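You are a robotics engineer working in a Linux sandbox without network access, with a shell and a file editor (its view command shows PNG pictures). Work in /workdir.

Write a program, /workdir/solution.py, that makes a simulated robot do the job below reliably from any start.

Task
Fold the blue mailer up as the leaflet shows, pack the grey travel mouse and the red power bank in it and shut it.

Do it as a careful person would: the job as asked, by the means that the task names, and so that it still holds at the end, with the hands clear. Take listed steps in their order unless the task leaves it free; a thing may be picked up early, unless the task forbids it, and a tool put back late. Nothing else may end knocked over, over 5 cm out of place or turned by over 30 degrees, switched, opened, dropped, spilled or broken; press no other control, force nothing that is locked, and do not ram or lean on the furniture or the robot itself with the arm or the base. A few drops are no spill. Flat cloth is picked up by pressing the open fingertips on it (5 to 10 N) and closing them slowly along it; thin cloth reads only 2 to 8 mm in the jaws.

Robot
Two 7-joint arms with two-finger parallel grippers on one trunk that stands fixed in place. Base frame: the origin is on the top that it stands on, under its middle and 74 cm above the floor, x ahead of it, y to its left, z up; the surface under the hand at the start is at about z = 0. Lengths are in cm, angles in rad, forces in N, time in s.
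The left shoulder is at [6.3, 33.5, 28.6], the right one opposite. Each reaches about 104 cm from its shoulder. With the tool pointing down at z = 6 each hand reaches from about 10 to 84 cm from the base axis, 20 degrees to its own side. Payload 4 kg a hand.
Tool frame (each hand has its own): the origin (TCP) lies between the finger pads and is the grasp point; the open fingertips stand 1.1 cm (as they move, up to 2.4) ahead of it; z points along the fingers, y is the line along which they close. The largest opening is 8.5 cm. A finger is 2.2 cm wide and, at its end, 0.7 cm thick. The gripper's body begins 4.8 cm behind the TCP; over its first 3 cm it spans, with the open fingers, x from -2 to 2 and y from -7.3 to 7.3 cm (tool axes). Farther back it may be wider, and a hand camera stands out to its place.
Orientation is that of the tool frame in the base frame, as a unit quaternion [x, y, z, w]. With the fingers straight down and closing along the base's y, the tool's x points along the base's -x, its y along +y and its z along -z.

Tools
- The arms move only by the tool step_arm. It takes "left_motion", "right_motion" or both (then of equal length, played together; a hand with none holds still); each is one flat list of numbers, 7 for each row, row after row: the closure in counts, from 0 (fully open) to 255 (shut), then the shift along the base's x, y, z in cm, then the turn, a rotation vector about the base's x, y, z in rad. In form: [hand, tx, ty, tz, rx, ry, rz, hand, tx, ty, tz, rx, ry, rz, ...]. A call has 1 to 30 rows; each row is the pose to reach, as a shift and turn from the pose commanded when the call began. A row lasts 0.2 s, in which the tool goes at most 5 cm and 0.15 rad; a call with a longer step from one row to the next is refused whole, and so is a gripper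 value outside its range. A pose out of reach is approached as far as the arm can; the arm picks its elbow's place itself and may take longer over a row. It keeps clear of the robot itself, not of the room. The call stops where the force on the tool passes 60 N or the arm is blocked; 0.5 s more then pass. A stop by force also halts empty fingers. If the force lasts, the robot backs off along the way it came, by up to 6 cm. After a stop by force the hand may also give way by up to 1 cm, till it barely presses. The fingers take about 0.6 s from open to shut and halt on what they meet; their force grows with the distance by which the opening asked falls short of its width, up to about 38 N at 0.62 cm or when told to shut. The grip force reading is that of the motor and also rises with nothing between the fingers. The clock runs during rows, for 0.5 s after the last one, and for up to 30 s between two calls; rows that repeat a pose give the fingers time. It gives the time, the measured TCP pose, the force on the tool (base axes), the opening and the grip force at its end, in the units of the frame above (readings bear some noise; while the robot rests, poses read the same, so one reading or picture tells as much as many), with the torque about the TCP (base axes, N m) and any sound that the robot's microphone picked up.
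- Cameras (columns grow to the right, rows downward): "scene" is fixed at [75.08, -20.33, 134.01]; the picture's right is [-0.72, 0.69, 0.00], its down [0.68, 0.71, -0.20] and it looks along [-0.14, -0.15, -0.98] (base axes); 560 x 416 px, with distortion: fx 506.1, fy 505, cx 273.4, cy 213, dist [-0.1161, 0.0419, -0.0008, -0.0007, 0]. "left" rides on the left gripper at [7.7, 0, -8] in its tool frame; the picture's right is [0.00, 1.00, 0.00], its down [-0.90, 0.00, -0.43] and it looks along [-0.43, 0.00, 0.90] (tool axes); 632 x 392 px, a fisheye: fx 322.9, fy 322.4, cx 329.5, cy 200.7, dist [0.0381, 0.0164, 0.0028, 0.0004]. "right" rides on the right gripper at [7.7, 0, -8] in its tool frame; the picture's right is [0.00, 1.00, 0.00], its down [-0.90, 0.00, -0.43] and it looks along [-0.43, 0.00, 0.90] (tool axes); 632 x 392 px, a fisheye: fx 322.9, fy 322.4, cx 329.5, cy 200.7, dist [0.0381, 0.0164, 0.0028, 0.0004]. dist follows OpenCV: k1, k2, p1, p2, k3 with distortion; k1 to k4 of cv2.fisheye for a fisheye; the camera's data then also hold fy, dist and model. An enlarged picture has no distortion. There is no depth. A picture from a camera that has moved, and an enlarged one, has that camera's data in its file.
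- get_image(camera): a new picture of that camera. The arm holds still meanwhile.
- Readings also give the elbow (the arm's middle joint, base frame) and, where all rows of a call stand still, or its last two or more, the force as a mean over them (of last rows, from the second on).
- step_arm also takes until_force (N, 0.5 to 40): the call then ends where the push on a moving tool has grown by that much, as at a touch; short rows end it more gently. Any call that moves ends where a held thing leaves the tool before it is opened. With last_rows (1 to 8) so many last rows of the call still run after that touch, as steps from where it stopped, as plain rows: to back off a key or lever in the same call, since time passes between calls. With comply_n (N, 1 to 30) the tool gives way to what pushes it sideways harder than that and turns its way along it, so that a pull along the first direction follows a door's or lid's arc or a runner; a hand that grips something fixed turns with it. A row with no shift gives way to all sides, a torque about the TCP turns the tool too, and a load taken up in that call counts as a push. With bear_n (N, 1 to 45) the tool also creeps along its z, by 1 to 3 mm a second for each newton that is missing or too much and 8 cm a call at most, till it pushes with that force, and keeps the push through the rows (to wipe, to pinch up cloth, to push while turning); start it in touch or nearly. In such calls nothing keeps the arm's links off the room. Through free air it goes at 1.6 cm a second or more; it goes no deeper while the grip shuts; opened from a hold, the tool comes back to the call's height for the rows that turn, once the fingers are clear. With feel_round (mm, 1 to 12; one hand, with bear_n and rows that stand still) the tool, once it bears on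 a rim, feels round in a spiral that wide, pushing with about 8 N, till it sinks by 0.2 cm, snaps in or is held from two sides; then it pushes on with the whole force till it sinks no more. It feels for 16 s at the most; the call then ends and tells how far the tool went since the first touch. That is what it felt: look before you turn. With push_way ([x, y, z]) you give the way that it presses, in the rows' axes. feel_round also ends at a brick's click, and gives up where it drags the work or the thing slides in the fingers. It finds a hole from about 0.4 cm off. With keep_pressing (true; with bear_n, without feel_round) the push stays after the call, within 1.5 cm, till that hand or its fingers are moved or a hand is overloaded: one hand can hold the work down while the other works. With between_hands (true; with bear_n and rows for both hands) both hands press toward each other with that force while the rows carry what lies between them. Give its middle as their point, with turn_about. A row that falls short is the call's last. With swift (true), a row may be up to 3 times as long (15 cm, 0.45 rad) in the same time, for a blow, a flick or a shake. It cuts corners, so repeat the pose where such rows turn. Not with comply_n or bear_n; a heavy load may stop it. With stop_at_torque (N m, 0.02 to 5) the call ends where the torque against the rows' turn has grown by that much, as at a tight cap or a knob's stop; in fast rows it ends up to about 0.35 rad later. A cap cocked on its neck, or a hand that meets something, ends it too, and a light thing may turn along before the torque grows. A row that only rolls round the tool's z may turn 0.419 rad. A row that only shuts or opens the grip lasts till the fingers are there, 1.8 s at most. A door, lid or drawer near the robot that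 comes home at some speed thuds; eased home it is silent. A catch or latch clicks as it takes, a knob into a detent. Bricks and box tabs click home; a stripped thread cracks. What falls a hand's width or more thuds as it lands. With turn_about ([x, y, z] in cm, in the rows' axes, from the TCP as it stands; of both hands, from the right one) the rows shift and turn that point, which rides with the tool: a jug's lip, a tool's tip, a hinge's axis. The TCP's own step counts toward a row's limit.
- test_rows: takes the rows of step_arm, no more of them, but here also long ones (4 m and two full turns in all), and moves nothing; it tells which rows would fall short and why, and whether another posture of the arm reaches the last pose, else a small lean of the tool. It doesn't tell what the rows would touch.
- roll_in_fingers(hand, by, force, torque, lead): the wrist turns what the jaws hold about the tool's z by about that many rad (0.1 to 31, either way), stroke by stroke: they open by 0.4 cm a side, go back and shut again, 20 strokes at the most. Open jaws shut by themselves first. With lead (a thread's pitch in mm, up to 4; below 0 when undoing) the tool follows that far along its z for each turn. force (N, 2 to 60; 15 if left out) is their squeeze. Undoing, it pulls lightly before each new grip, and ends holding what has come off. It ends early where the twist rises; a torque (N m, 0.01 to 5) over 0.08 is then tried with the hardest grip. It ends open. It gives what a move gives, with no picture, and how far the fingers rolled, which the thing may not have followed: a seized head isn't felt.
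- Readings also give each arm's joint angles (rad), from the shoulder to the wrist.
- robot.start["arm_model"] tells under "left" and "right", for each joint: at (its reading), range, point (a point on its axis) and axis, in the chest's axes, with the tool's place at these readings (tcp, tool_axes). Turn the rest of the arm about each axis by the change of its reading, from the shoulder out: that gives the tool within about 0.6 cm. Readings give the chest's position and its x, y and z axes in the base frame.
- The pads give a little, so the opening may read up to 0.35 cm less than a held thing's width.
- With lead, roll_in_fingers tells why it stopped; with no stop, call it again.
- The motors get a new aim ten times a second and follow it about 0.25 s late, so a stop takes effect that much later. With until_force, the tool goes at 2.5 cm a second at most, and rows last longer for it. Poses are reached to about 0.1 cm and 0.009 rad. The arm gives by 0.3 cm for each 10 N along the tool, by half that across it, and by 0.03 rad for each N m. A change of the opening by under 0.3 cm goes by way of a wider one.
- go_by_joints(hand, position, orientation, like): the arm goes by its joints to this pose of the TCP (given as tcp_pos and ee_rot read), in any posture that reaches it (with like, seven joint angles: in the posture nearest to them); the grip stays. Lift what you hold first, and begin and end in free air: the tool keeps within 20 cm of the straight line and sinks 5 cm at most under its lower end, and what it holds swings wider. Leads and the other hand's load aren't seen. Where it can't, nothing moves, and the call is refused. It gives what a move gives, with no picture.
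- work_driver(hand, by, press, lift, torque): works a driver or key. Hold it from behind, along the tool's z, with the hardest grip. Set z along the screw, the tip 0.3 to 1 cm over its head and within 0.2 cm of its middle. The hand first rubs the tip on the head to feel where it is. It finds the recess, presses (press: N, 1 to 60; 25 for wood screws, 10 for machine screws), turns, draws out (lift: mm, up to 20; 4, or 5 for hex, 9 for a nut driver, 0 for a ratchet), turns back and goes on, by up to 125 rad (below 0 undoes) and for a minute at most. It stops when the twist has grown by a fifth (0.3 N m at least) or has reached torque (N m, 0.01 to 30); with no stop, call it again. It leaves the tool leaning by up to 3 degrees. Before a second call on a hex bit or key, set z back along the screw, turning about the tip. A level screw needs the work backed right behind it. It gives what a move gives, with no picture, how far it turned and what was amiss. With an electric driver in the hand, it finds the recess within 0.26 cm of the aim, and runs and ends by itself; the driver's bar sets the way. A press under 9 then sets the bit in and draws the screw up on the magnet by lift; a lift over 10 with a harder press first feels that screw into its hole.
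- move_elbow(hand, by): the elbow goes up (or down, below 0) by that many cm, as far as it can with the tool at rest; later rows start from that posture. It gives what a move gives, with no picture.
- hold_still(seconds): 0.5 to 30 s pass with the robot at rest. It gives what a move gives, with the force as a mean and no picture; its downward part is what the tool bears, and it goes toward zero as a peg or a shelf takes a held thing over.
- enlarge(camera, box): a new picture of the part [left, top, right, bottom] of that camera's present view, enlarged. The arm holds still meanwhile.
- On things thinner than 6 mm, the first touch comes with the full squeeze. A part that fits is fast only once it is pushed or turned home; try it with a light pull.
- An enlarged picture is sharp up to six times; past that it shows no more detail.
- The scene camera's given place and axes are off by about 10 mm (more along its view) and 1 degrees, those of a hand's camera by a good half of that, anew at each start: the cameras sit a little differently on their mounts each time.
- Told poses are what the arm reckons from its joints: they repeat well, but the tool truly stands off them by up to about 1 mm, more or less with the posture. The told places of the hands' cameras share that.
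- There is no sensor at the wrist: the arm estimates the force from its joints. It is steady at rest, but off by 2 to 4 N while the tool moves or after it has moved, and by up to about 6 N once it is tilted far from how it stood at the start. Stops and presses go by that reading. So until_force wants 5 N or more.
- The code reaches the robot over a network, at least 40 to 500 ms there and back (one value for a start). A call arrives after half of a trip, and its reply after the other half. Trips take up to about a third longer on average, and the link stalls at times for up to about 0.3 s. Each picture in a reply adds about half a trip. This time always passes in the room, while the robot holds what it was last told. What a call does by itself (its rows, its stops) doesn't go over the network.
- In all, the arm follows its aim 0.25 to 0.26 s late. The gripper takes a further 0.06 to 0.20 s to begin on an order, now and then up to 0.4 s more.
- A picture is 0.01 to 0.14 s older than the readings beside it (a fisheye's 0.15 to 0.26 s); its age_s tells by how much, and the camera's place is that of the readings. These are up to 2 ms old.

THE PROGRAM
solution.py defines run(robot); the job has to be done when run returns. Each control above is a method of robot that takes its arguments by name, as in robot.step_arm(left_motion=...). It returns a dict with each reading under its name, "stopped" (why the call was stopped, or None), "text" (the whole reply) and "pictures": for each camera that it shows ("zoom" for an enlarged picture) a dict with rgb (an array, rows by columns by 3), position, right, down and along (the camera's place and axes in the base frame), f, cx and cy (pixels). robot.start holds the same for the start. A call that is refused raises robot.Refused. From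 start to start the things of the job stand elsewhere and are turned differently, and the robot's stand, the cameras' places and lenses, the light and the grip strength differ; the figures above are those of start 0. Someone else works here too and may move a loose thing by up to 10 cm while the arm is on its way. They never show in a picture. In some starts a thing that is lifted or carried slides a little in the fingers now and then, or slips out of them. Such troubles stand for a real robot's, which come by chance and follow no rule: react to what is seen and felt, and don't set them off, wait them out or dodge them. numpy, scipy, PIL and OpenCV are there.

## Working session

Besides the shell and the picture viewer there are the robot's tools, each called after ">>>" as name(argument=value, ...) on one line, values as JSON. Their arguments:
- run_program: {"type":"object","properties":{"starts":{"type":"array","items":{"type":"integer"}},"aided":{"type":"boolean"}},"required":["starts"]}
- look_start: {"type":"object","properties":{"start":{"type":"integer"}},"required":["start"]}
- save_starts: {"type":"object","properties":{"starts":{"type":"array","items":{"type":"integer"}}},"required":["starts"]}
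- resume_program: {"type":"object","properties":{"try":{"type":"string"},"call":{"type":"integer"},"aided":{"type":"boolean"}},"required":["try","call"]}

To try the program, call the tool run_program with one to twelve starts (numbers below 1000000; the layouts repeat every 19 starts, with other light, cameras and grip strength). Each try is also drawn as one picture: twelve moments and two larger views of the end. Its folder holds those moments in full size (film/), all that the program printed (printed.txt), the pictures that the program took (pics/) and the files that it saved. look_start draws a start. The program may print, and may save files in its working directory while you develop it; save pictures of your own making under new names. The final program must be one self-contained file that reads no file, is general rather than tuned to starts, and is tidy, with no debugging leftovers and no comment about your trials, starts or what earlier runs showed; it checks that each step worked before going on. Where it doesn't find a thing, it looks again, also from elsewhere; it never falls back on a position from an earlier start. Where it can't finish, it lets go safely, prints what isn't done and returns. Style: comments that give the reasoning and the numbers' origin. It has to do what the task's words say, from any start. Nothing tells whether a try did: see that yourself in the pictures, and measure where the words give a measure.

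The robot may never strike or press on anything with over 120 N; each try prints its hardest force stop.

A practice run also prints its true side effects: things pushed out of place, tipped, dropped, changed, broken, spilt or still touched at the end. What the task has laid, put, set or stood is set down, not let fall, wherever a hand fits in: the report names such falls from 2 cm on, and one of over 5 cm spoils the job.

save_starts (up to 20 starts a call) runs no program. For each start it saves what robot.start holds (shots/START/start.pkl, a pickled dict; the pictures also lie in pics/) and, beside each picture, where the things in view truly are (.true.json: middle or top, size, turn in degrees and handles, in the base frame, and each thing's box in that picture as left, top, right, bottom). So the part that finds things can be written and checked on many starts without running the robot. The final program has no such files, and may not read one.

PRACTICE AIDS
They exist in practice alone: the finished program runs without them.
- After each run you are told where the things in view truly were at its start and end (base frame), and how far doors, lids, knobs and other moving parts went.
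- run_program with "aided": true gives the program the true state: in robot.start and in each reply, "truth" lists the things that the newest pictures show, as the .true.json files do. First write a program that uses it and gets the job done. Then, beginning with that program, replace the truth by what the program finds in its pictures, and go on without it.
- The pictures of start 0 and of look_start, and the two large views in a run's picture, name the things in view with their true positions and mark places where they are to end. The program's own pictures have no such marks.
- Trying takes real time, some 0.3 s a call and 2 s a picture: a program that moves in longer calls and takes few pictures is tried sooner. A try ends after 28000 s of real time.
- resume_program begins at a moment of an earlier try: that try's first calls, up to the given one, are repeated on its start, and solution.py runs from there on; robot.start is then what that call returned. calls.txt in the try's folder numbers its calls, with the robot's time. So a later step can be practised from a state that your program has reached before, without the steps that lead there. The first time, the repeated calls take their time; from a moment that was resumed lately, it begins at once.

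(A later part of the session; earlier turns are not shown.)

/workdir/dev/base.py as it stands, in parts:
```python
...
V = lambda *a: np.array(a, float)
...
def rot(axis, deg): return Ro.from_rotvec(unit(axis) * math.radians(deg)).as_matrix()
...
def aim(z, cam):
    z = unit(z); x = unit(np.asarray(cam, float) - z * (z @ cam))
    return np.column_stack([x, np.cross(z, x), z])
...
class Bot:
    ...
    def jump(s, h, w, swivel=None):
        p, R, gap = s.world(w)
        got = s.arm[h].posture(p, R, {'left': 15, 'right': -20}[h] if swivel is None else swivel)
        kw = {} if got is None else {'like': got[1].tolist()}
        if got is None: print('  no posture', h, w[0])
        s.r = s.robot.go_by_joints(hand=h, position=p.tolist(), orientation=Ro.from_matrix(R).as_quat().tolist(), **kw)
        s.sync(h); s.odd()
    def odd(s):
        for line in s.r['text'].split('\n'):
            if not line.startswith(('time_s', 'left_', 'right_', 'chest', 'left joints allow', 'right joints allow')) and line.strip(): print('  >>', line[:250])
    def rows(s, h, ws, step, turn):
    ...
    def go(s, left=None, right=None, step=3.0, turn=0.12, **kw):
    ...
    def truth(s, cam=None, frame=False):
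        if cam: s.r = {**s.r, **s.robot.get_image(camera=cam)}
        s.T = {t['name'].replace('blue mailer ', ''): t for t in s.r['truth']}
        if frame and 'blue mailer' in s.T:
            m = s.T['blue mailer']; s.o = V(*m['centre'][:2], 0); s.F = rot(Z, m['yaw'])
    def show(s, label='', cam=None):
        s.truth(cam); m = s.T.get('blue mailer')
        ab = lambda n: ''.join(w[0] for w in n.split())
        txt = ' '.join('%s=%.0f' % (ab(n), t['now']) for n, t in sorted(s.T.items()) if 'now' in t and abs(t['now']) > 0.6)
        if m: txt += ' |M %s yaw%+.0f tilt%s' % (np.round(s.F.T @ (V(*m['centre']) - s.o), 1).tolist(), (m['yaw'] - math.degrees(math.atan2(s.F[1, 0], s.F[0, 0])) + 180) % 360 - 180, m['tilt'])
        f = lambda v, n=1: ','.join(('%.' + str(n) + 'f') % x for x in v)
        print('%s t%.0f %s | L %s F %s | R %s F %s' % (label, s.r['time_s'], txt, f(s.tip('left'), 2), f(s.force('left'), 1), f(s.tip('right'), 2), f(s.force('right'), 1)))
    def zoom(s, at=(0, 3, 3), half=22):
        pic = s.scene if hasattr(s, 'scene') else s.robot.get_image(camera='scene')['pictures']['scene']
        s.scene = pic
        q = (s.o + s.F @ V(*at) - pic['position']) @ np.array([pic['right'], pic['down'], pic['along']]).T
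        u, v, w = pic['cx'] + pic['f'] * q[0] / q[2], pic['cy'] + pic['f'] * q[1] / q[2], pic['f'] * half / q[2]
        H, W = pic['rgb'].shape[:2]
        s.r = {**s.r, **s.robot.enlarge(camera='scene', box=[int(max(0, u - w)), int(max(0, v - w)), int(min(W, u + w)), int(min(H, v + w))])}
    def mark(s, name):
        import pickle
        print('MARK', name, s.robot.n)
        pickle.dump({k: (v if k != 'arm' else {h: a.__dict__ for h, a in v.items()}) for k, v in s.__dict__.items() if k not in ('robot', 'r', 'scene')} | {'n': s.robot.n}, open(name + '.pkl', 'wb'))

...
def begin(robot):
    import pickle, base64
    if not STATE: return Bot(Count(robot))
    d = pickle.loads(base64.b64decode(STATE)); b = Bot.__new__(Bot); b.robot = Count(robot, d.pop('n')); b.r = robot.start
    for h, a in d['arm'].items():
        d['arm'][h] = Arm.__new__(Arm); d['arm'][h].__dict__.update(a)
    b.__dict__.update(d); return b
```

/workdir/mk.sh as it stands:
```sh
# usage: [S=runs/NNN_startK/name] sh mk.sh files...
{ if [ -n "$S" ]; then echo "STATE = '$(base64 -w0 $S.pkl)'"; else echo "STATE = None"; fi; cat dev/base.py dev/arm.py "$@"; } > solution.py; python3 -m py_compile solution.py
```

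>>> run_program(starts=[17], aided=true)

```text
start 17: the program ran to its end; ended at 88 s after 26 calls; force stops 0; side effects: lost box is still touched; picture: runs/013_start17/film.png
truly, at the start (base frame, cm): blue mailer middle [49.7, -31.3, 0.2], turned 147.0 degrees; grey travel mouse middle [61.4, -70.6, 1.1], turned 25.0 degrees; blue mailer inside top [49.4, -31.7, 0.3], turned 147.0 degrees; red power bank middle [27.0, -33.6, 0.9], turned 0.0 degrees; leaflet middle [36.2, -74.2, 13.3], turned 137.0 degrees; blue mailer right front ear middle [44.3, -17.3, 0.2], turned to -0.0 degrees (shut 90.0, open 0.0); blue mailer left lid wing middle [49.2, -52.5, 0.2], turned to 0.0 degrees (shut 90.0, open 0.0); blue mailer front wall middle [54.6, -23.8, 0.2], turned to 0.0 degrees (shut 90.0, open 0.0); blue mailer tuck flap middle [35.3, -53.6, 0.2], turned to -0.0 degrees (shut 90.0, open 0.0); blue mailer lid middle [39.9, -46.4, 0.2], turned to -0.0 degrees (shut 90.0, open 0.0); blue mailer left back ear middle [55.0, -45.4, 0.2], turned to 0.0 degrees (shut 90.0, open 0.0); blue mailer right outer wall middle [38.7, -24.3, 0.2], turned to -0.0 degrees (shut 90.0, open 0.0); blue mailer right wall top middle [35.8, -22.4, 0.2], turned to 0.0 degrees (shut 90.0, open 0.0); blue mailer right inner wall middle [32.9, -20.6, 0.2], turned to 0.0 degrees (shut 90.0, open 0.0); blue mailer back wall middle [44.8, -39.0, 0.2], turned to -0.0 degrees (shut 90.0, open 0.0); blue mailer left front ear middle [64.7, -30.4, 0.2], turned to -0.0 degrees (shut 90.0, open 0.0)
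truly, at the end (base frame, cm): blue mailer middle [54.0, -26.6, 0.2], turned 145.0 degrees; grey travel mouse middle [61.4, -70.6, 1.1], turned 25.0 degrees; blue mailer inside top [53.8, -26.9, 0.3], turned 145.0 degrees; red power bank middle [27.0, -33.5, 0.9], turned 1.0 degrees; blue mailer back wall middle [48.8, -34.0, 0.2], turned to -0.0 degrees (shut 90.0, open 0.0); blue mailer front wall middle [59.3, -19.3, 0.2], turned to 0.1 degrees (shut 90.0, open 0.0); blue mailer right front ear middle [49.3, -12.3, 0.2], turned to 0.0 degrees (shut 90.0, open 0.0); blue mailer left back ear middle [58.7, -40.9, 0.2], turned to 0.0 degrees (shut 90.0, open 0.0); blue mailer lid middle [43.6, -41.2, 0.2], turned to 0.0 degrees (shut 90.0, open 0.0); blue mailer right back ear middle [39.0, -26.8, 0.2], turned to 0.3 degrees (shut 90.0, open 0.0); blue mailer left outer wall middle [64.6, -34.2, 0.2], turned to 0.0 degrees (shut 90.0, open 0.0); blue mailer right outer wall middle [43.4, -19.1, 0.2], turned to 0.0 degrees (shut 90.0, open 0.0); blue mailer left lid wing middle [52.6, -47.7, 0.2], turned to 0.1 degrees (shut 90.0, open 0.0); blue mailer right lid wing middle [34.6, -34.9, 0.2], turned to 0.1 degrees (shut 90.0, open 0.0); blue mailer left wall top middle [67.5, -36.2, 0.2], turned to -0.0 degrees (shut 90.0, open 0.0); blue mailer left front ear middle [69.1, -26.4, 0.2], turned to 0.0 degrees (shut 90.0, open 0.0)
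truly, parts that move: blue mailer right front ear turns from 90 (shut) to 0 (open) degrees: -0 at the start, -0 to -0 on the way, 0 at the end; blue mailer left lid wing turns from 90 (shut) to 0 (open) degrees: 0 at the start, 0 to 0.1 on the way, 0.1 at the end; blue mailer front wall turns from 90 (shut) to 0 (open) degrees: 0 at the start, 0 to 0.1 on the way, 0.1 at the end; blue mailer tuck flap turns from 90 (shut) to 0 (open) degrees: -0 at the start, -0 to -0 on the way, -0 at the end; blue mailer lid turns from 90 (shut) to 0 (open) degrees: -0 at the start, -0 to -0 on the way, 0 at the end; blue mailer left back ear turns from 90 (shut) to 0 (open) degrees: 0 at the start, 0 to 0 on the way, 0 at the end; blue mailer right outer wall turns from 90 (shut) to 0 (open) degrees: -0 at the start, -0 to -0 on the way, 0 at the end; blue mailer right wall top turns from 90 (shut) to 0 (open) degrees: 0 at the start, 0 to 0 on the way, -0 at the end
asured one
under t32  |M [0.0, 0.0, 0.2] yaw+0 tilt0 | L 3.04,-14.45,-1.51 F -2.7,-3.3,1.2 | R -0.10,4.53,0.94 F 1.1,2.0,3.4
  >> stops so far: 2
  >> stopped in row 8 (left hand): the arm was blocked (hand on something outside); the commanded pose is now the measured one
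  STOP stopped in row 8 (left hand): the arm was blocked (hand on something outside); the commanded pose is now the measured one
fold t34  |M [0.0, 0.0, 0.2] yaw+0 tilt0 | L 3.00,-14.47,-1.49 F -2.0,-5.1,-1.6 | R -0.11,4.56,0.94 F 0.4,1.3,1.6
  >> stops so far: 3
  >> stopped in row 10 (left hand): the arm was blocked (hand on something outside); the commanded pose is now the measured one
  STOP stopped in row 10 (left hand): the arm was blocked (hand on something outside); the commanded pose is now the measured one
fold t38  |M [0.0, 0.0, 0.2] yaw+0 tilt0 | L 2.88,-14.46,-1.45 F -3.9,-4.8,-0.4 | R -0.10,4.59,0.95 F -0.5,0.4,0.5
  >> stops so far: 4
  >> stopped in row 12 (left hand): the arm was blocked (hand on something outside); the commanded pose is now the measured one
  STOP stopped in row 12 (left hand): the arm was blocked (hand on something outside); the commanded pose is now the measured one
fold t41  |M [0.0, 0.0, 0.2] yaw+0 tilt0 | L 2.96,-14.45,-0.84 F -4.6,-4.8,-0.7 | R -0.09,4.59,0.95 F -0.4,0.6,0.0
  >> stops so far: 4
fold t45  |M [0.0, 0.0, 0.2] yaw+0 tilt0 | L 3.11,-8.01,2.96 F -1.9,-5.5,-0.5 | R -0.08,4.56,0.95 F 0.3,0.3,-0.1
  >> stops so far: 4
fold t46  |M [0.0, 0.0, 0.2] yaw+0 tilt0 | L 3.08,-6.52,3.54 F -2.1,-3.2,-0.3 | R -0.08,4.56,0.95 F -0.3,0.8,-0.2
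  >> stops so far: 4
release t48  |M [0.0, 0.0, 0.2] yaw+0 tilt0 | L 3.13,-13.55,3.49 F -2.5,-1.6,2.0 | R -0.08,4.56,0.95 F -0.2,-0.2,-0.4
wait t58  |M [0.0, 0.0, 0.2] yaw+0 tilt0 | L 3.10,-13.48,3.50 F -1.0,-0.5,-0.3 | R -0.08,4.54,0.95 F 0.6,-0.2,0.5
MARK b 20
  >> stops so far: 4
over t61  |M [0.0, 0.0, 0.2] yaw+0 tilt0 | L 3.07,-4.48,3.51 F -0.9,-3.1,1.6 | R -0.08,4.56,0.95 F 0.5,-0.2,0.1
  >> stops so far: 4
release t63  |M [0.0, 0.0, 0.2] yaw+0 tilt0 | L 3.04,-13.55,3.48 F -3.0,-0.9,0.0 | R -0.07,4.54,0.95 F -0.2,0.5,0.1
  >> stops so far: 4
over t66  |M [0.0, 0.0, 0.2] yaw+0 tilt0 | L 3.05,-2.45,2.96 F -2.6,-2.4,2.7 | R -0.08,4.56,0.95 F -0.5,1.0,0.4
  >> stops so far: 4
release t67  |M [0.0, 0.0, 0.2] yaw+0 tilt0 | L 3.11,-13.52,3.53 F -2.3,-1.9,0.5 | R -0.08,4.56,0.95 F -0.4,1.4,0.1
wait t88  |M [0.0, 0.0, 0.2] yaw+0 tilt0 | L 3.09,-13.49,3.50 F -2.4,-1.2,1.1 | R -0.08,4.56,0.95 F -0.2,1.3,-0.3
MARK d 26
```

```bash
cd /workdir; head -12 runs/013_start17/printed.txt; ls runs/013_start17/pics/*zoom.png
```

```text
start t0  |M [0.0, 0.0, 0.2] yaw+0 tilt0 | L 9.09,-21.25,28.68 F 0.0,0.0,0.0 | R -11.42,27.13,30.79 F 0.0,0.0,0.0
press t13  |M [0.0, 0.0, 0.2] yaw+0 tilt0 | L 9.10,-21.24,28.69 F 0.3,-1.2,0.4 | R -0.02,1.97,0.26 F 0.0,1.4,7.6
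dragged t15  |M [0.3, 4.6, 0.2] yaw+9 tilt0 | L 13.31,-7.90,28.68 F -1.1,0.4,-1.4 | R -0.03,1.98,0.26 F 0.1,3.6,7.9
press t20  |M [0.0, 0.0, 0.2] yaw+0 tilt0 | L 10.66,-14.60,28.70 F -1.9,-0.4,-0.8 | R -0.04,4.51,0.88 F 3.4,3.6,17.4
MARK a 10
  >> stops so far: 1
  >> stopped in row 5 (left hand): the arm was blocked (hand on something outside); the commanded pose is now the measured one
  STOP stopped in row 5 (left hand): the arm was blocked (hand on something outside); the commanded pose is now the measured one
under t32  |M [0.0, 0.0, 0.2] yaw+0 tilt0 | L 3.04,-14.45,-1.51 F -2.7,-3.3,1.2 | R -0.10,4.53,0.94 F 1.1,2.0,3.4
  >> stops so far: 2
  >> stopped in row 8 (left hand): the arm was blocked (hand on something outside); the commanded pose is now the measured one
  STOP stopped in row 8 (left hand): the arm was blocked (hand on something outside); the commanded pose is now the measured one
runs/013_start17/pics/015_zoom.png
runs/013_start17/pics/035_zoom.png
```

```bash
cd /workdir
sed -i "s/'left joints allow', 'right joints allow')/'left joints allow', 'right joints allow', 'stops so far', 'hardest press', 'stopped in')/" dev/base.py
cat > dev/e1.py <<'E'
def run(robot):
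    b = begin(robot); b.truth(frame=True); b.show('start', 'scene')
    RR = aim(V(0, -0.3, -1), -X)
    RR = aim(V(0.3, 0, -1), -X)
    b.jump('right', ((-2, 0, 12), RR, 8.5), -30)
    b.go(right=[((0, 0, 2), RR, 8.5)])
    b.go(right=[((0, 0, -0.1), RR, 8.5)], step=0.5); b.show('press')
    def W(x, z, lean):
        R = rot(Y, lean); return (V(x, 0, z) - R @ V(-1.1, 0, 0), aim(R @ -Z, -X), 0)
    b.jump('left', W(24, 15, 0), 20)
    b.go(left=[W(23.5, 1.5, -2)]); b.mark('a')
    b.go(left=[W(23.5, -0.15, -2), W(22.7, -0.15, -2)], step=0.5); b.show('down')
    b.go(left=[W(22.2, -0.15, -2)], step=0.3); b.show('push')
    arc = lambda a, r: W(9.84 + r * math.cos(math.radians(a)), r * math.sin(math.radians(a)), a * 0.7)
    for a in (3, 6, 10, 15, 20, 30, 40):
        b.go(left=[arc(a, 12.35)], step=0.6); b.show('arc%d' % a)
    b.go(left=[arc(40, 15), W(26, 8, 28)]); b.show('off'); b.mark('b')
    b.r = b.robot.hold_still(seconds=10); b.show('wait')
    b.zoom()
E
sh mk.sh dev/e1.py
```

```text
(no output)
```

>>> run_program(starts=[17], aided=true)

```text
start 17: the program ran to its end; ended at 44 s after 19 calls; force stops 0; side effects: lost box is still touched; picture: runs/014_start17/film.png
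truly, at the start (base frame, cm): blue mailer middle [49.7, -31.3, 0.2], turned 147.0 degrees; grey travel mouse middle [61.4, -70.6, 1.1], turned 25.0 degrees; blue mailer inside top [49.4, -31.7, 0.3], turned 147.0 degrees; red power bank middle [27.0, -33.6, 0.9], turned 0.0 degrees; leaflet middle [36.2, -74.2, 13.3], turned 137.0 degrees; blue mailer right front ear middle [44.3, -17.3, 0.2], turned to -0.0 degrees (shut 90.0, open 0.0); blue mailer left lid wing middle [49.2, -52.5, 0.2], turned to 0.0 degrees (shut 90.0, open 0.0); blue mailer front wall middle [54.6, -23.8, 0.2], turned to 0.0 degrees (shut 90.0, open 0.0); blue mailer tuck flap middle [35.3, -53.6, 0.2], turned to -0.0 degrees (shut 90.0, open 0.0); blue mailer lid middle [39.9, -46.4, 0.2], turned to -0.0 degrees (shut 90.0, open 0.0); blue mailer left back ear middle [55.0, -45.4, 0.2], turned to 0.0 degrees (shut 90.0, open 0.0); blue mailer right outer wall middle [38.7, -24.3, 0.2], turned to -0.0 degrees (shut 90.0, open 0.0); blue mailer right wall top middle [35.8, -22.4, 0.2], turned to 0.0 degrees (shut 90.0, open 0.0); blue mailer right inner wall middle [32.9, -20.6, 0.2], turned to 0.0 degrees (shut 90.0, open 0.0); blue mailer back wall middle [44.8, -39.0, 0.2], turned to -0.0 degrees (shut 90.0, open 0.0); blue mailer left front ear middle [64.7, -30.4, 0.2], turned to -0.0 degrees (shut 90.0, open 0.0)
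truly, at the end (base frame, cm): blue mailer middle [50.0, -31.4, 0.2], turned 147.0 degrees; grey travel mouse middle [61.4, -70.6, 1.1], turned 25.0 degrees; blue mailer inside top [49.8, -31.8, 0.3], turned 147.0 degrees; red power bank middle [27.0, -33.6, 0.9], turned 0.0 degrees; blue mailer front wall middle [54.9, -23.9, 0.2], turned to 0.1 degrees (shut 90.0, open 0.0); blue mailer back wall middle [45.1, -39.1, 0.2], turned to 0.0 degrees (shut 90.0, open 0.0); blue mailer right inner wall middle [33.3, -20.6, 0.2], turned to -1.3 degrees (shut 90.0, open 0.0); blue mailer left outer wall middle [60.9, -38.5, 0.2], turned to 0.1 degrees (shut 90.0, open 0.0); blue mailer right outer wall middle [39.1, -24.4, 0.2], turned to 1.0 degrees (shut 90.0, open 0.0); blue mailer left front ear middle [65.0, -30.5, 0.2], turned to 0.0 degrees (shut 90.0, open 0.0); blue mailer left back ear middle [55.3, -45.5, 0.2], turned to 0.0 degrees (shut 90.0, open 0.0); blue mailer right wall top middle [36.1, -22.5, 0.3], turned to -0.7 degrees (shut 90.0, open 0.0); blue mailer right front ear middle [44.6, -17.4, 0.2], turned to 0.0 degrees (shut 90.0, open 0.0); blue mailer right back ear middle [35.0, -32.4, 0.2], turned to 0.0 degrees (shut 90.0, open 0.0); blue mailer left wall top middle [63.8, -40.4, 0.2], turned to -0.0 degrees (shut 90.0, open 0.0); blue mailer lid middle [40.2, -46.5, 0.2], turned to -0.0 degrees (shut 90.0, open 0.0)
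truly, parts that move: blue mailer right front ear turns from 90 (shut) to 0 (open) degrees: -0 at the start, -0 to -0 on the way, 0 at the end; blue mailer left lid wing turns from 90 (shut) to 0 (open) degrees: 0 at the start, 0 to 0 on the way, 0 at the end; blue mailer front wall turns from 90 (shut) to 0 (open) degrees: 0 at the start, 0 to 0.1 on the way, 0.1 at the end; blue mailer tuck flap turns from 90 (shut) to 0 (open) degrees: -0 at the start, -0 to -0 on the way, -0 at the end; blue mailer lid turns from 90 (shut) to 0 (open) degrees: -0 at the start, -0 to -0 on the way, -0 at the end; blue mailer left back ear turns from 90 (shut) to 0 (open) degrees: 0 at the start, 0 to 0 on the way, 0 at the end; blue mailer right outer wall turns from 90 (shut) to 0 (open) degrees: -0 at the start, -0 to 7.8 on the way, 1 at the end; blue mailer right wall top turns from 90 (shut) to 0 (open) degrees: 0 at the start, -0.7 to 11.1 on the way, -0.7 at the end
start t0  |M [0.0, 0.0, 0.2] yaw+0 tilt0 | L 9.09,-21.25,28.68 F 0.0,0.0,0.0 | R -11.42,27.13,30.79 F 0.0,0.0,0.0
press t8  |M [0.0, 0.0, 0.2] yaw+0 tilt0 | L 9.10,-21.24,28.70 F -2.1,-0.4,-1.6 | R 0.06,0.02,0.53 F 3.9,2.9,18.6
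MARK a 6
down t22  |M [0.0, 0.0, 0.2] yaw+0 tilt0 | L 23.99,0.10,0.04 F 2.4,-2.1,5.6 | R 0.04,-0.02,0.52 F 3.8,2.7,18.0
push t23  |M [-0.2, -0.0, 0.2] yaw+0 tilt0 | L 23.83,0.07,0.05 F 8.5,-3.8,6.8 | R -0.11,-0.07,0.52 F 0.6,2.2,16.1
arc3 t24 row=2 |M [-0.3, -0.1, 0.2] yaw+0 tilt0 | L 23.68,-0.01,0.51 F 3.0,1.1,-0.3 | R -0.22,-0.11,0.50 F -0.8,2.1,15.7
arc6 t25 riw=2 row=3 rwt=2 |M [-0.3, -0.1, 0.2] yaw+0 tilt0 | L 23.62,-0.03,1.07 F 3.8,-1.3,-2.6 | R -0.22,-0.10,0.50 F -0.7,2.2,15.4
arc10 t26 riw=5 row=4 rwt=5 |M [-0.3, -0.1, 0.2] yaw+0 tilt0 | L 23.49,0.00,1.83 F 6.1,-0.4,-2.7 | R -0.22,-0.10,0.50 F -0.8,1.8,15.4
arc15 t28 riw=8 row=5 rwt=9 |M [-0.4, 0.0, 0.2] yaw+0 tilt0 | L 23.17,-0.03,2.87 F 2.9,-0.6,-2.1 | R -0.23,-0.11,0.50 F -0.8,2.3,15.1
arc20 t28 riw=11 row=8 rwt=11 |M [-0.4, 0.0, 0.2] yaw+0 tilt0 | L 22.82,-0.01,3.83 F -0.6,-0.7,-2.4 | R -0.24,-0.10,0.50 F -0.9,2.1,14.9
arc30 t30 riw=-1 row=1 rwt=-1 |M [-0.4, 0.0, 0.2] yaw+0 tilt0 | L 21.61,-0.07,5.71 F -0.9,-0.4,-3.1 | R -0.24,-0.10,0.50 F -0.6,2.0,14.7
arc40 t32 riw=-1 row=1 rwt=-1 |M [-0.4, 0.0, 0.2] yaw+0 tilt0 | L 20.30,0.05,7.45 F -1.1,-2.7,-2.2 | R -0.24,-0.10,0.50 F -0.5,1.6,14.7
off t33 riw=-1 row=1 rwt=-1 |M [-0.3, -0.1, 0.2] yaw+0 tilt0 | L 27.03,-0.06,7.49 F -2.2,-1.3,-1.1 | R -0.23,-0.11,0.50 F -0.1,1.6,14.7
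MARK b 16
wait t44 riw=-1 row=1 rwt=-1 |M [-0.3, -0.1, 0.2] yaw+0 tilt0 | L 26.99,-0.04,7.47 F -2.2,-0.6,-1.6 | R -0.23,-0.11,0.50 F -0.1,1.5,14.5
```

```bash
cd /workdir
cat > dev/e1.py <<'E'
def run(robot):
    b = begin(robot); b.truth(frame=True); b.show('start', 'scene')
    RR = aim(-Z, -Y)
    b.jump('right', ((0, 31, 12), RR, 8.5))
    b.go(right=[((0, 30.5, 2), RR, 8.5)])
    b.go(right=[((0, 30.5, -0.05), RR, 8.5)], step=0.5); b.show('press')
    n = V(1, 1, 0) / 2 ** .5; o0 = b.o.copy()
    for k in (1, 2, 3):
        b.o = o0 + n * (25 - n @ o0) * k / 3; b.F = rot(Z, 147 - 4 * k)
        b.go(right=[((0, 29.9, -0.05), RR, 8.5)], step=1, turn=0.03); b.show('pushed')
    b.go(right=[((0, 31, 4), RR, 8.5)]); b.truth(frame=True); print(b.o @ n)
    RR = aim(V(0, -0.7, -1), -Y)
    b.go(right=[((0, 4.5, 4), RR, 8.5)])
    b.go(right=[((0, 4.5, 0.2), RR, 8.5)], step=0.5); b.show('press')
    x = 3.0
    def W(y, z, lean):
        R = rot(X, lean); return (V(x, y, z) - R @ V(0, 0.7, 0), aim(R @ -Z, -X), 0)
    b.jump('left', W(-15, 12, 20), 10)
    b.go(left=[W(-14, -1, 40)]); b.mark('a')
    if not b.go(left=[W(-10.5, -1.3, 40)], step=1): return
    b.show('under')
    for y, z in ((-10, -0.5), (-9.5, 0.5), (-8.5, 2), (-7.5, 3.5), (-6.05, 4)):
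        b.go(left=[W(y, z, 40)], step=0.5); b.show('fold')
    b.go(left=[W(-9, 4, 42), W(-13, 2, 42)], step=1); b.show('release')
    b.r = b.robot.hold_still(seconds=10); b.show('wait'); b.mark('b')
    b.go(left=[W(-12, 1.5, 42), W(-9, 1.5, 42), W(-6.2, 4, 42), W(-4, 4, 42)], step=1); b.show('over')
    b.go(left=[W(-9, 4, 42), W(-13, 2, 42)], step=1); b.show('release')
    b.go(left=[W(-12, 1.5, 42), W(-9, 1.5, 42), W(-6.2, 4, 42), W(-4, 4, 42), W(-2, 3.5, 42)], step=1); b.show('over')
    b.go(left=[W(-5, 4.5, 42), W(-9, 4, 42), W(-13, 2, 42)], step=1); b.show('release')
    b.r = b.robot.hold_still(seconds=20); b.show('wait')
    b.zoom(); b.mark('d')
E
sh mk.sh dev/e1.py
```

```text
(no output)
```

>>> run_program(starts=[17], aided=true)

```text
start 17: the program crashed; ended at 26 s after 11 calls; force stops 0; side effects: lost box is still touched; picture: runs/015_start17/film.png
truly, at the start (base frame, cm): blue mailer middle [49.7, -31.3, 0.2], turned 147.0 degrees; grey travel mouse middle [61.4, -70.6, 1.1], turned 25.0 degrees; blue mailer inside top [49.4, -31.7, 0.3], turned 147.0 degrees; red power bank middle [27.0, -33.6, 0.9], turned 0.0 degrees; leaflet middle [36.2, -74.2, 13.3], turned 137.0 degrees; blue mailer right front ear middle [44.3, -17.3, 0.2], turned to -0.0 degrees (shut 90.0, open 0.0); blue mailer left lid wing middle [49.2, -52.5, 0.2], turned to 0.0 degrees (shut 90.0, open 0.0); blue mailer front wall middle [54.6, -23.8, 0.2], turned to 0.0 degrees (shut 90.0, open 0.0); blue mailer tuck flap middle [35.3, -53.6, 0.2], turned to -0.0 degrees (shut 90.0, open 0.0); blue mailer lid middle [39.9, -46.4, 0.2], turned to -0.0 degrees (shut 90.0, open 0.0); blue mailer left back ear middle [55.0, -45.4, 0.2], turned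 to 0.0 degrees (shut 90.0, open 0.0); blue mailer right outer wall middle [38.7, -24.3, 0.2], turned to -0.0 degrees (shut 90.0, open 0.0); blue mailer right wall top middle [35.8, -22.4, 0.2], turned to 0.0 degrees (shut 90.0, open 0.0); blue mailer right inner wall middle [32.9, -20.6, 0.2], turned to 0.0 degrees (shut 90.0, open 0.0); blue mailer back wall middle [44.8, -39.0, 0.2], turned to -0.0 degrees (shut 90.0, open 0.0); blue mailer left front ear middle [64.7, -30.4, 0.2], turned to -0.0 degrees (shut 90.0, open 0.0)
truly, at the end (base frame, cm): blue mailer middle [59.2, -23.1, 0.2], turned 135.0 degrees; grey travel mouse middle [61.4, -70.6, 1.1], turned 25.0 degrees; blue mailer inside top [58.9, -23.4, 0.3], turned 135.0 degrees; red power bank middle [27.0, -33.2, 0.9], turned 5.0 degrees; blue mailer back wall middle [52.8, -29.5, 0.2], turned to 0.0 degrees (shut 90.0, open 0.0); blue mailer left back ear middle [61.5, -37.9, 0.2], turned to 0.0 degrees (shut 90.0, open 0.0); blue mailer right back ear middle [44.3, -20.8, 0.2], turned to 0.0 degrees (shut 90.0, open 0.0); blue mailer lid middle [46.5, -35.8, 0.2], turned to 0.0 degrees (shut 90.0, open 0.0); blue mailer left outer wall middle [68.4, -32.3, 0.2], turned to 0.0 degrees (shut 90.0, open 0.0); blue mailer right outer wall middle [50.0, -13.9, 0.2], turned to 0.0 degrees (shut 90.0, open 0.0); blue mailer front wall middle [65.6, -16.7, 0.2], turned to 0.0 degrees (shut 90.0, open 0.0); blue mailer left lid wing middle [54.3, -43.6, 0.2], turned to 0.0 degrees (shut 90.0, open 0.0); blue mailer right lid wing middle [38.7, -28.0, 0.2], turned to -0.0 degrees (shut 90.0, open 0.0); blue mailer left wall top middle [70.9, -34.7, 0.2], turned to 0.0 degrees (shut 90.0, open 0.0); blue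 mailer right wall top middle [47.5, -11.4, 0.2], turned to 0.0 degrees (shut 90.0, open 0.0); blue mailer left front ear middle [74.1, -25.3, 0.2], turned to 0.0 degrees (shut 90.0, open 0.0)
truly, parts that move: blue mailer right front ear turns from 90 (shut) to 0 (open) degrees: -0 at the start, -0 to -0 on the way, 0 at the end; blue mailer left lid wing turns from 90 (shut) to 0 (open) degrees: 0 at the start, 0 to 0 on the way, 0 at the end; blue mailer front wall turns from 90 (shut) to 0 (open) degrees: 0 at the start, 0 to 0 on the way, 0 at the end; blue mailer tuck flap turns from 90 (shut) to 0 (open) degrees: -0 at the start, -0.1 to -0 on the way, -0.1 at the end; blue mailer lid turns from 90 (shut) to 0 (open) degrees: -0 at the start, -0 to -0 on the way, 0 at the end; blue mailer left back ear turns from 90 (shut) to 0 (open) degrees: 0 at the start, 0 to 0 on the way, 0 at the end; blue mailer right outer wall turns from 90 (shut) to 0 (open) degrees: -0 at the start, -0 to -0 on the way, 0 at the end; blue mailer right wall top turns from 90 (shut) to 0 (open) degrees: 0 at the start, 0 to 0 on the way, 0 at the end
start t0  |M [0.0, 0.0, 0.2] yaw+0 tilt0 | L 9.09,-21.25,28.68 F 0.0,0.0,0.0 | R -11.42,27.13,30.79 F 0.0,0.0,0.0
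press t15  |M [0.0, 0.0, 0.2] yaw+0 tilt0 | L 9.10,-21.24,28.69 F -1.0,-0.5,0.3 | R 0.09,30.53,-0.01 F 0.9,0.3,2.4
pushed t16  |M [-0.2, -0.6, 0.2] yaw+1 tilt0 | L 11.11,-16.60,28.67 F -0.9,-0.4,-1.9 | R 0.07,29.93,-0.02 F -0.6,3.9,4.7
pushed t18  |M [-0.5, -0.5, 0.2] yaw+1 tilt0 | L 12.51,-11.80,28.67 F -0.3,0.5,-1.1 | R 0.06,29.99,-0.02 F -1.0,3.5,4.4
pushed t20  |M [-0.9, -0.5, 0.2] yaw+0 tilt0 | L 13.31,-6.91,28.67 F -1.0,0.1,-0.7 | R 0.04,29.98,-0.01 F -0.9,3.7,4.4
25.52655480083436
press t25  |M [0.0, 0.0, 0.2] yaw+0 tilt0 | L 14.23,-6.37,28.70 F 0.0,-2.4,-0.9 | R 0.09,4.49,0.88 F 1.7,4.0,16.8
  no posture left [  3.         -15.65778483  11.7605859 ]
Traceback (most recent call last):
  File "solution.py", line 180, in run
    b.jump('left', W(-15, 12, 20), 10)
    ~~~~~~^^^^^^^^^^^^^^^^^^^^^^^^^^^^
  File "solution.py", line 43, in jump
    s.r = s.robot.go_by_joints(hand=h, position=p.tolist(), orientation=Ro.from_matrix(R).as_quat().tolist(), **kw)
          ~~~~~~~~~~~~~~~~~~~~^^^^^^^^^^^^^^^^^^^^^^^^^^^^^^^^^^^^^^^^^^^^^^^^^^^^^^^^^^^^^^^^^^^^^^^^^^^^^^^^^^^^^
  File "solution.py", line 105, in call
    return getattr(s._r, k)(**kw)
           ~~~~~~~~~~~~~~~~^^^^^^
Refused: it found no way there; nothing moved
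```

```bash
cd /workdir
python3 - <<'E'
s=open('dev/e1.py').read()
s=s.replace("R = rot(X, lean); return (V(x, y, z) - R @ V(0, 0.7, 0), aim(R @ -Z, -X), 0)","R = rot(X, lean) @ rot(Y, 42); return (V(x, y, z) - R @ V(0, 0.7, 0), aim(R @ -Z, -X), 0)")
s=s.replace("x = 3.0","x = 5.0").replace("W(-14, -1, 40)]","W(-14, -1.3, 40)]").replace("W(-10.5, -1.3, 40)","W(-10.8, -1.6, 40)")
open('dev/e1.py','w').write(s)
E
sh mk.sh dev/e1.py
```

```text
(no output)
```

>>> run_program(starts=[17], aided=true)

```text
start 17: the program ran to its end; ended at 87 s after 27 calls; force stops 0; side effects: lost box is still touched; picture: runs/016_start17/film.png
truly, at the start (base frame, cm): blue mailer middle [49.7, -31.3, 0.2], turned 147.0 degrees; grey travel mouse middle [61.4, -70.6, 1.1], turned 25.0 degrees; blue mailer inside top [49.4, -31.7, 0.3], turned 147.0 degrees; red power bank middle [27.0, -33.6, 0.9], turned 0.0 degrees; leaflet middle [36.2, -74.2, 13.3], turned 137.0 degrees; blue mailer right front ear middle [44.3, -17.3, 0.2], turned to -0.0 degrees (shut 90.0, open 0.0); blue mailer left lid wing middle [49.2, -52.5, 0.2], turned to 0.0 degrees (shut 90.0, open 0.0); blue mailer front wall middle [54.6, -23.8, 0.2], turned to 0.0 degrees (shut 90.0, open 0.0); blue mailer tuck flap middle [35.3, -53.6, 0.2], turned to -0.0 degrees (shut 90.0, open 0.0); blue mailer lid middle [39.9, -46.4, 0.2], turned to -0.0 degrees (shut 90.0, open 0.0); blue mailer left back ear middle [55.0, -45.4, 0.2], turned to 0.0 degrees (shut 90.0, open 0.0); blue mailer right outer wall middle [38.7, -24.3, 0.2], turned to -0.0 degrees (shut 90.0, open 0.0); blue mailer right wall top middle [35.8, -22.4, 0.2], turned to 0.0 degrees (shut 90.0, open 0.0);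 blue mailer right inner wall middle [32.9, -20.6, 0.2], turned to 0.0 degrees (shut 90.0, open 0.0); blue mailer back wall middle [44.8, -39.0, 0.2], turned to -0.0 degrees (shut 90.0, open 0.0); blue mailer left front ear middle [64.7, -30.4, 0.2], turned to -0.0 degrees (shut 90.0, open 0.0)
truly, at the end (base frame, cm): blue mailer middle [59.1, -23.3, 0.2], turned 137.0 degrees; grey travel mouse middle [61.4, -70.6, 1.1], turned 25.0 degrees; blue mailer inside top [58.8, -23.5, 0.3], turned 137.0 degrees; red power bank middle [26.9, -33.1, 0.9], turned 6.0 degrees; blue mailer back wall middle [52.9, -29.9, 0.2], turned to 0.0 degrees (shut 90.0, open 0.0); blue mailer right front ear middle [55.0, -9.9, 3.0], turned to -1.1 degrees (shut 90.0, open 0.0); blue mailer front wall middle [63.9, -18.1, 3.1], turned to 69.5 degrees (shut 90.0, open 0.0); blue mailer right back ear middle [44.1, -21.5, 0.2], turned to 0.1 degrees (shut 90.0, open 0.0); blue mailer left back ear middle [61.9, -38.0, 0.2], turned to 0.0 degrees (shut 90.0, open 0.0); blue mailer lid middle [46.9, -36.4, 0.2], turned to -0.0 degrees (shut 90.0, open 0.0); blue mailer right outer wall middle [49.6, -14.4, 0.2], turned to 0.1 degrees (shut 90.0, open 0.0); blue mailer left outer wall middle [68.6, -32.1, 0.2], turned to 0.1 degrees (shut 90.0, open 0.0); blue mailer left front ear middle [72.7, -26.4, 3.0], turned to -1.1 degrees (shut 90.0, open 0.0); blue mailer right lid wing middle [38.7, -28.9, 0.2], turned to 0.1 degrees (shut 90.0, open 0.0); blue mailer left lid wing middle [54.9, -44.0, 0.2], turned to 0.0 degrees (shut 90.0, open 0.0); blue mailer right wall top middle [47.0, -12.0, 0.2], turned to 0.0 degrees (shut 90.0, open 0.0)
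truly, parts that move: blue mailer right front ear turns from 90 (shut) to 0 (open) degrees: -0 at the start, -2.3 to -0 on the way, -1.1 at the end; blue mailer left lid wing turns from 90 (shut) to 0 (open) degrees: 0 at the start, 0 to 0 on the way, 0 at the end; blue mailer front wall turns from 90 (shut) to 0 (open) degrees: 0 at the start, 0 to 136 on the way, 69.5 at the end; blue mailer tuck flap turns from 90 (shut) to 0 (open) degrees: -0 at the start, -0.1 to -0 on the way, -0.1 at the end; blue mailer lid turns from 90 (shut) to 0 (open) degrees: -0 at the start, -0.1 to -0 on the way, -0 at the end; blue mailer left back ear turns from 90 (shut) to 0 (open) degrees: 0 at the start, 0 to 0 on the way, 0 at the end; blue mailer right outer wall turns from 90 (shut) to 0 (open) degrees: -0 at the start, -0 to 1.4 on the way, 0.1 at the end; blue mailer right wall top turns from 90 (shut) to 0 (open) degrees: 0 at the start, 0 to 0 on the way, 0 at the end
start t0  |M [0.0, 0.0, 0.2] yaw+0 tilt0 | L 9.09,-21.25,28.68 F 0.0,0.0,0.0 | R -11.42,27.13,30.79 F 0.0,0.0,0.0
press t15  |M [0.0, 0.0, 0.2] yaw+0 tilt0 | L 9.10,-21.24,28.69 F -1.0,-0.5,0.3 | R 0.09,30.53,-0.01 F 0.9,0.3,2.4
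pushed t16  |M [-0.2, -0.4, 0.2] yaw+0 tilt0 | L 11.10,-16.61,28.67 F -0.8,-0.9,-1.4 | R 0.05,30.00,-0.01 F -1.1,3.7,4.4
pushed t18  |M [-0.6, -0.5, 0.2] yaw+0 tilt0 | L 12.51,-11.80,28.68 F -0.5,0.7,-1.0 | R 0.10,29.98,-0.02 F -0.8,3.7,4.3
pushed t20  |M [-1.0, -0.5, 0.2] yaw+0 tilt0 | L 13.31,-6.90,28.69 F -1.3,-0.3,-0.5 | R 0.05,30.02,-0.03 F -0.6,4.2,5.1
25.52655480083436
press t25  |M [-0.1, -0.1, 0.2] yaw+0 tilt0 | L 14.23,-6.37,28.70 F 0.1,-2.5,-0.8 | R 0.07,4.48,0.88 F 1.6,4.5,17.4
MARK a 12
under t33 fw=1 |M [0.0, 0.0, 0.2] yaw+0 tilt0 | L 5.00,-12.10,-2.03 F -4.2,-11.0,-0.6 | R 0.07,4.49,0.88 F 2.2,4.7,16.0
fold t34 bw=3 fw=4 |M [0.0, 0.1, 0.5] yaw+1 tilt3 | L 5.07,-11.69,-0.95 F -0.7,-14.0,-2.4 | R -0.00,4.66,0.89 F 1.7,6.2,16.3
fold t36 bw=6 fw=6 low=1 row=1 |M [0.0, 0.3, 0.8] yaw+1 tilt6 | L 5.06,-11.27,0.08 F -1.1,-14.3,-1.5 | R -0.01,4.71,0.91 F 1.8,7.1,17.3
fold t37 bw=10 fw=13 low=1 row=1 |M [0.0, 0.4, 1.1] yaw+2 tilt9 | L 5.12,-10.66,1.68 F 2.8,-17.4,0.7 | R -0.02,4.79,0.93 F 1.0,7.6,17.7
fold t38 bw=3 fw=51 low=1 row=1 |M [-0.1, 0.4, 0.5] yaw+2 tilt3 | L 5.09,-8.70,3.00 F 1.3,-10.1,-1.1 | R -0.07,4.76,0.88 F 1.5,7.7,17.5
fold t40 bw=4 fw=72 low=1 row=1 |M [-0.1, 0.4, 0.5] yaw+2 tilt4 | L 4.96,-7.24,3.58 F -5.0,-8.0,-1.3 | R -0.07,4.76,0.88 F 1.6,7.6,17.3
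release t42 fw=33 |M [0.0, 0.3, 0.2] yaw+2 tilt0 | L 4.98,-13.52,1.61 F -2.7,-2.0,1.5 | R -0.10,4.63,0.82 F 1.0,5.9,15.2
wait t53 fw=33 |M [-0.1, 0.2, 0.2] yaw+2 tilt0 | L 4.99,-13.49,1.59 F -2.3,-2.8,0.6 | R -0.10,4.58,0.82 F 1.1,5.2,15.3
MARK b 20
over t56 bw=4 fw=110 |M [0.0, 0.3, 0.5] yaw+2 tilt4 | L 4.94,-5.23,3.59 F -2.8,-10.3,-1.3 | R -0.09,4.62,0.85 F 1.4,5.4,16.4
release t59 fw=54 |M [0.0, 0.3, 0.2] yaw+2 tilt0 | L 4.99,-13.55,1.63 F -1.8,-1.8,-1.0 | R -0.09,4.59,0.82 F 1.1,5.1,15.5
over t62 fw=136 lfe=-2 rfe=-2 |M [0.0, 0.3, 0.2] yaw+2 tilt0 | L 4.89,-3.33,3.41 F -1.1,-14.2,2.0 | R -0.10,4.58,0.81 F 1.0,5.4,15.1
release t66 fw=70 lfe=-1 rfe=-1 |M [0.0, 0.3, 0.2] yaw+2 tilt0 | L 4.99,-13.56,1.60 F -1.7,-2.1,1.3 | R -0.09,4.58,0.81 F 1.0,5.4,15.3
wait t86 fw=70 lfe=-1 rfe=-1 |M [-0.1, 0.2, 0.2] yaw+2 tilt0 | L 5.00,-13.51,1.58 F -2.1,-1.6,-0.1 | R -0.10,4.54,0.83 F 0.7,4.5,14.1
MARK d 27
```

```bash
cd /workdir
cat > dev/e2.py <<'E'
def run(robot):
    b = begin(robot)
    x = 5.0
    def W(y, z, lean):
        R = rot(X, lean) @ rot(Y, 42); return (V(x, y, z) - R @ V(0, 0.7, 0), aim(R @ -Z, -X), 0)
    for k, zz in enumerate((2.0, 1.0, 1.0, 0.6)):
        b.go(left=[W(-12, 3, 42), W(-9, 3, 42), W(-6.2, 4.5, 42), W(-4, 4.5, 35), W(-2, 3.5, 25)], step=1)
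        b.go(left=[W(-1.3, zz + 0.5, 15), W(-1.3, zz, 15)], step=0.5); b.show('over')
        if k == 2: b.r = b.robot.hold_still(seconds=20); b.show('held')
        b.go(left=[W(-2, 3.5, 25), W(-5, 5, 42), W(-9, 4, 42), W(-13, 2, 42)], step=1); b.show('release')
    b.zoom(); b.mark('d')
E
S=runs/016_start17/d sh mk.sh dev/e2.py
```

```text
(no output)
```

>>> resume_program(try="016_start17", call=27, aided=true)

```text
start 17: the program ran to its end; ended at 147 s after 15 calls; force stops 0; side effects: lost box is still touched; picture: runs/017_start17/film.png
truly, at the start (base frame, cm): blue mailer middle [49.7, -31.3, 0.2], turned 147.0 degrees; grey travel mouse middle [61.4, -70.6, 1.1], turned 25.0 degrees; blue mailer inside top [49.4, -31.7, 0.3], turned 147.0 degrees; red power bank middle [27.0, -33.6, 0.9], turned 0.0 degrees; leaflet middle [36.2, -74.2, 13.3], turned 137.0 degrees; blue mailer right front ear middle [44.3, -17.3, 0.2], turned to -0.0 degrees (shut 90.0, open 0.0); blue mailer left lid wing middle [49.2, -52.5, 0.2], turned to 0.0 degrees (shut 90.0, open 0.0); blue mailer front wall middle [54.6, -23.8, 0.2], turned to 0.0 degrees (shut 90.0, open 0.0); blue mailer tuck flap middle [35.3, -53.6, 0.2], turned to -0.0 degrees (shut 90.0, open 0.0); blue mailer lid middle [39.9, -46.4, 0.2], turned to -0.0 degrees (shut 90.0, open 0.0); blue mailer left back ear middle [55.0, -45.4, 0.2], turned to 0.0 degrees (shut 90.0, open 0.0); blue mailer right outer wall middle [38.7, -24.3, 0.2], turned to -0.0 degrees (shut 90.0, open 0.0); blue mailer right wall top middle [35.8, -22.4, 0.2], turned to 0.0 degrees (shut 90.0, open 0.0); blue mailer right inner wall middle [32.9, -20.6, 0.2], turned to 0.0 degrees (shut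 90.0, open 0.0); blue mailer back wall middle [44.8, -39.0, 0.2], turned to -0.0 degrees (shut 90.0, open 0.0); blue mailer left front ear middle [64.7, -30.4, 0.2], turned to -0.0 degrees (shut 90.0, open 0.0)
truly, at the end (base frame, cm): blue mailer middle [59.1, -23.3, 0.2], turned 137.0 degrees; grey travel mouse middle [61.4, -70.6, 1.1], turned 25.0 degrees; blue mailer inside top [58.9, -23.6, 0.3], turned 137.0 degrees; red power bank middle [26.9, -33.1, 0.9], turned 6.0 degrees; blue mailer back wall middle [53.0, -29.9, 0.2], turned to 0.0 degrees (shut 90.0, open 0.0); blue mailer right front ear middle [55.7, -10.1, 3.3], turned to -40.9 degrees (shut 90.0, open 0.0); blue mailer front wall middle [62.9, -19.2, 3.3], turned to 96.0 degrees (shut 90.0, open 0.0); blue mailer right back ear middle [44.2, -21.6, 0.2], turned to 0.1 degrees (shut 90.0, open 0.0); blue mailer left back ear middle [62.0, -38.1, 0.2], turned to 0.0 degrees (shut 90.0, open 0.0); blue mailer lid middle [46.9, -36.4, 0.2], turned to 0.0 degrees (shut 90.0, open 0.0); blue mailer right outer wall middle [49.6, -14.4, 0.2], turned to 0.1 degrees (shut 90.0, open 0.0); blue mailer left outer wall middle [68.7, -32.1, 0.2], turned to 0.1 degrees (shut 90.0, open 0.0); blue mailer left front ear middle [72.5, -25.6, 3.3], turned to -43.2 degrees (shut 90.0, open 0.0); blue mailer right lid wing middle [38.8, -29.0, 0.2], turned to 0.0 degrees (shut 90.0, open 0.0); blue mailer right wall top middle [47.0, -12.1, 0.2], turned to -0.0 degrees (shut 90.0, open 0.0); blue mailer left lid wing middle [55.0, -44.0, 0.2], turned to -0.0 degrees (shut 90.0, open 0.0)
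truly, parts that move: blue mailer right front ear turns from 90 (shut) to 0 (open) degrees: -0 at the start, -71.9 to -0 on the way, -40.9 at the end; blue mailer left lid wing turns from 90 (shut) to 0 (open) degrees: 0 at the start, 0 to 0 on the way, -0 at the end; blue mailer front wall turns from 90 (shut) to 0 (open) degrees: 0 at the start, 0 to 160.3 on the way, 96 at the end; blue mailer tuck flap turns from 90 (shut) to 0 (open) degrees: -0 at the start, -0.1 to -0 on the way, -0.1 at the end; blue mailer lid turns from 90 (shut) to 0 (open) degrees: -0 at the start, -0.1 to -0 on the way, 0 at the end; blue mailer left back ear turns from 90 (shut) to 0 (open) degrees: 0 at the start, 0 to 0 on the way, 0 at the end; blue mailer right outer wall turns from 90 (shut) to 0 (open) degrees: -0 at the start, -0 to 1.4 on the way, 0.1 at the end; blue mailer right wall top turns from 90 (shut) to 0 (open) degrees: 0 at the start, 0 to 0 on the way, -0 at the end
over t92 fw=144 lfe=-19 rfe=-19 |M [-0.1, 0.2, 0.2] yaw+2 tilt0 | L 4.81,-2.75,3.18 F 3.0,-11.0,14.7 | R -0.11,4.51,0.82 F 0.8,4.1,13.5
release t96 fw=79 lfe=-8 rfe=-8 |M [-0.1, 0.2, 0.2] yaw+2 tilt0 | L 4.97,-13.52,1.59 F -0.5,-1.5,-0.4 | R -0.10,4.51,0.82 F 1.0,3.7,14.4
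over t102 fw=150 lfe=-38 rfe=-38 |M [-0.1, 0.2, 0.2] yaw+2 tilt0 | L 4.80,-2.43,2.85 F 7.6,-8.6,24.0 | R -0.11,4.50,0.82 F 0.6,3.3,13.6
release t106 fw=85 lfe=-27 rfe=-27 |M [-0.1, 0.2, 0.2] yaw+2 tilt0 | L 4.95,-13.51,1.53 F -1.0,-2.4,0.7 | R -0.11,4.50,0.82 F 0.8,3.3,13.9
over t111 fw=160 lfe=-74 rfe=-72 |M [-0.1, 0.2, 0.2] yaw+2 tilt0 | L 4.84,-1.96,2.31 F 7.8,-8.0,22.3 | R -0.12,4.49,0.82 F 0.6,3.2,13.3
held t132 fw=160 lfe=-76 rfe=-72 |M [-0.1, 0.2, 0.2] yaw+2 tilt0 | L 4.80,-1.97,2.30 F 3.6,-6.9,22.5 | R -0.15,4.49,0.82 F 0.6,3.3,13.0
release t136 fw=96 lfe=-43 rfe=-41 |M [-0.1, 0.2, 0.2] yaw+2 tilt0 | L 5.00,-13.52,1.55 F -1.8,-3.0,0.8 | R -0.16,4.48,0.84 F 0.1,3.5,13.6
over t142 fw=160 lfe=-76 rfe=-70 |M [-0.1, 0.2, 0.2] yaw+2 tilt0 | L 4.85,-2.17,2.26 F 7.5,-8.2,25.6 | R -0.16,4.48,0.84 F 0.3,3.1,12.7
release t146 fw=96 lfe=-43 rfe=-41 |M [-0.1, 0.2, 0.2] yaw+2 tilt0 | L 5.05,-13.55,1.56 F -4.0,-2.2,1.0 | R -0.16,4.47,0.84 F 0.6,3.0,13.3
MARK d 42
```

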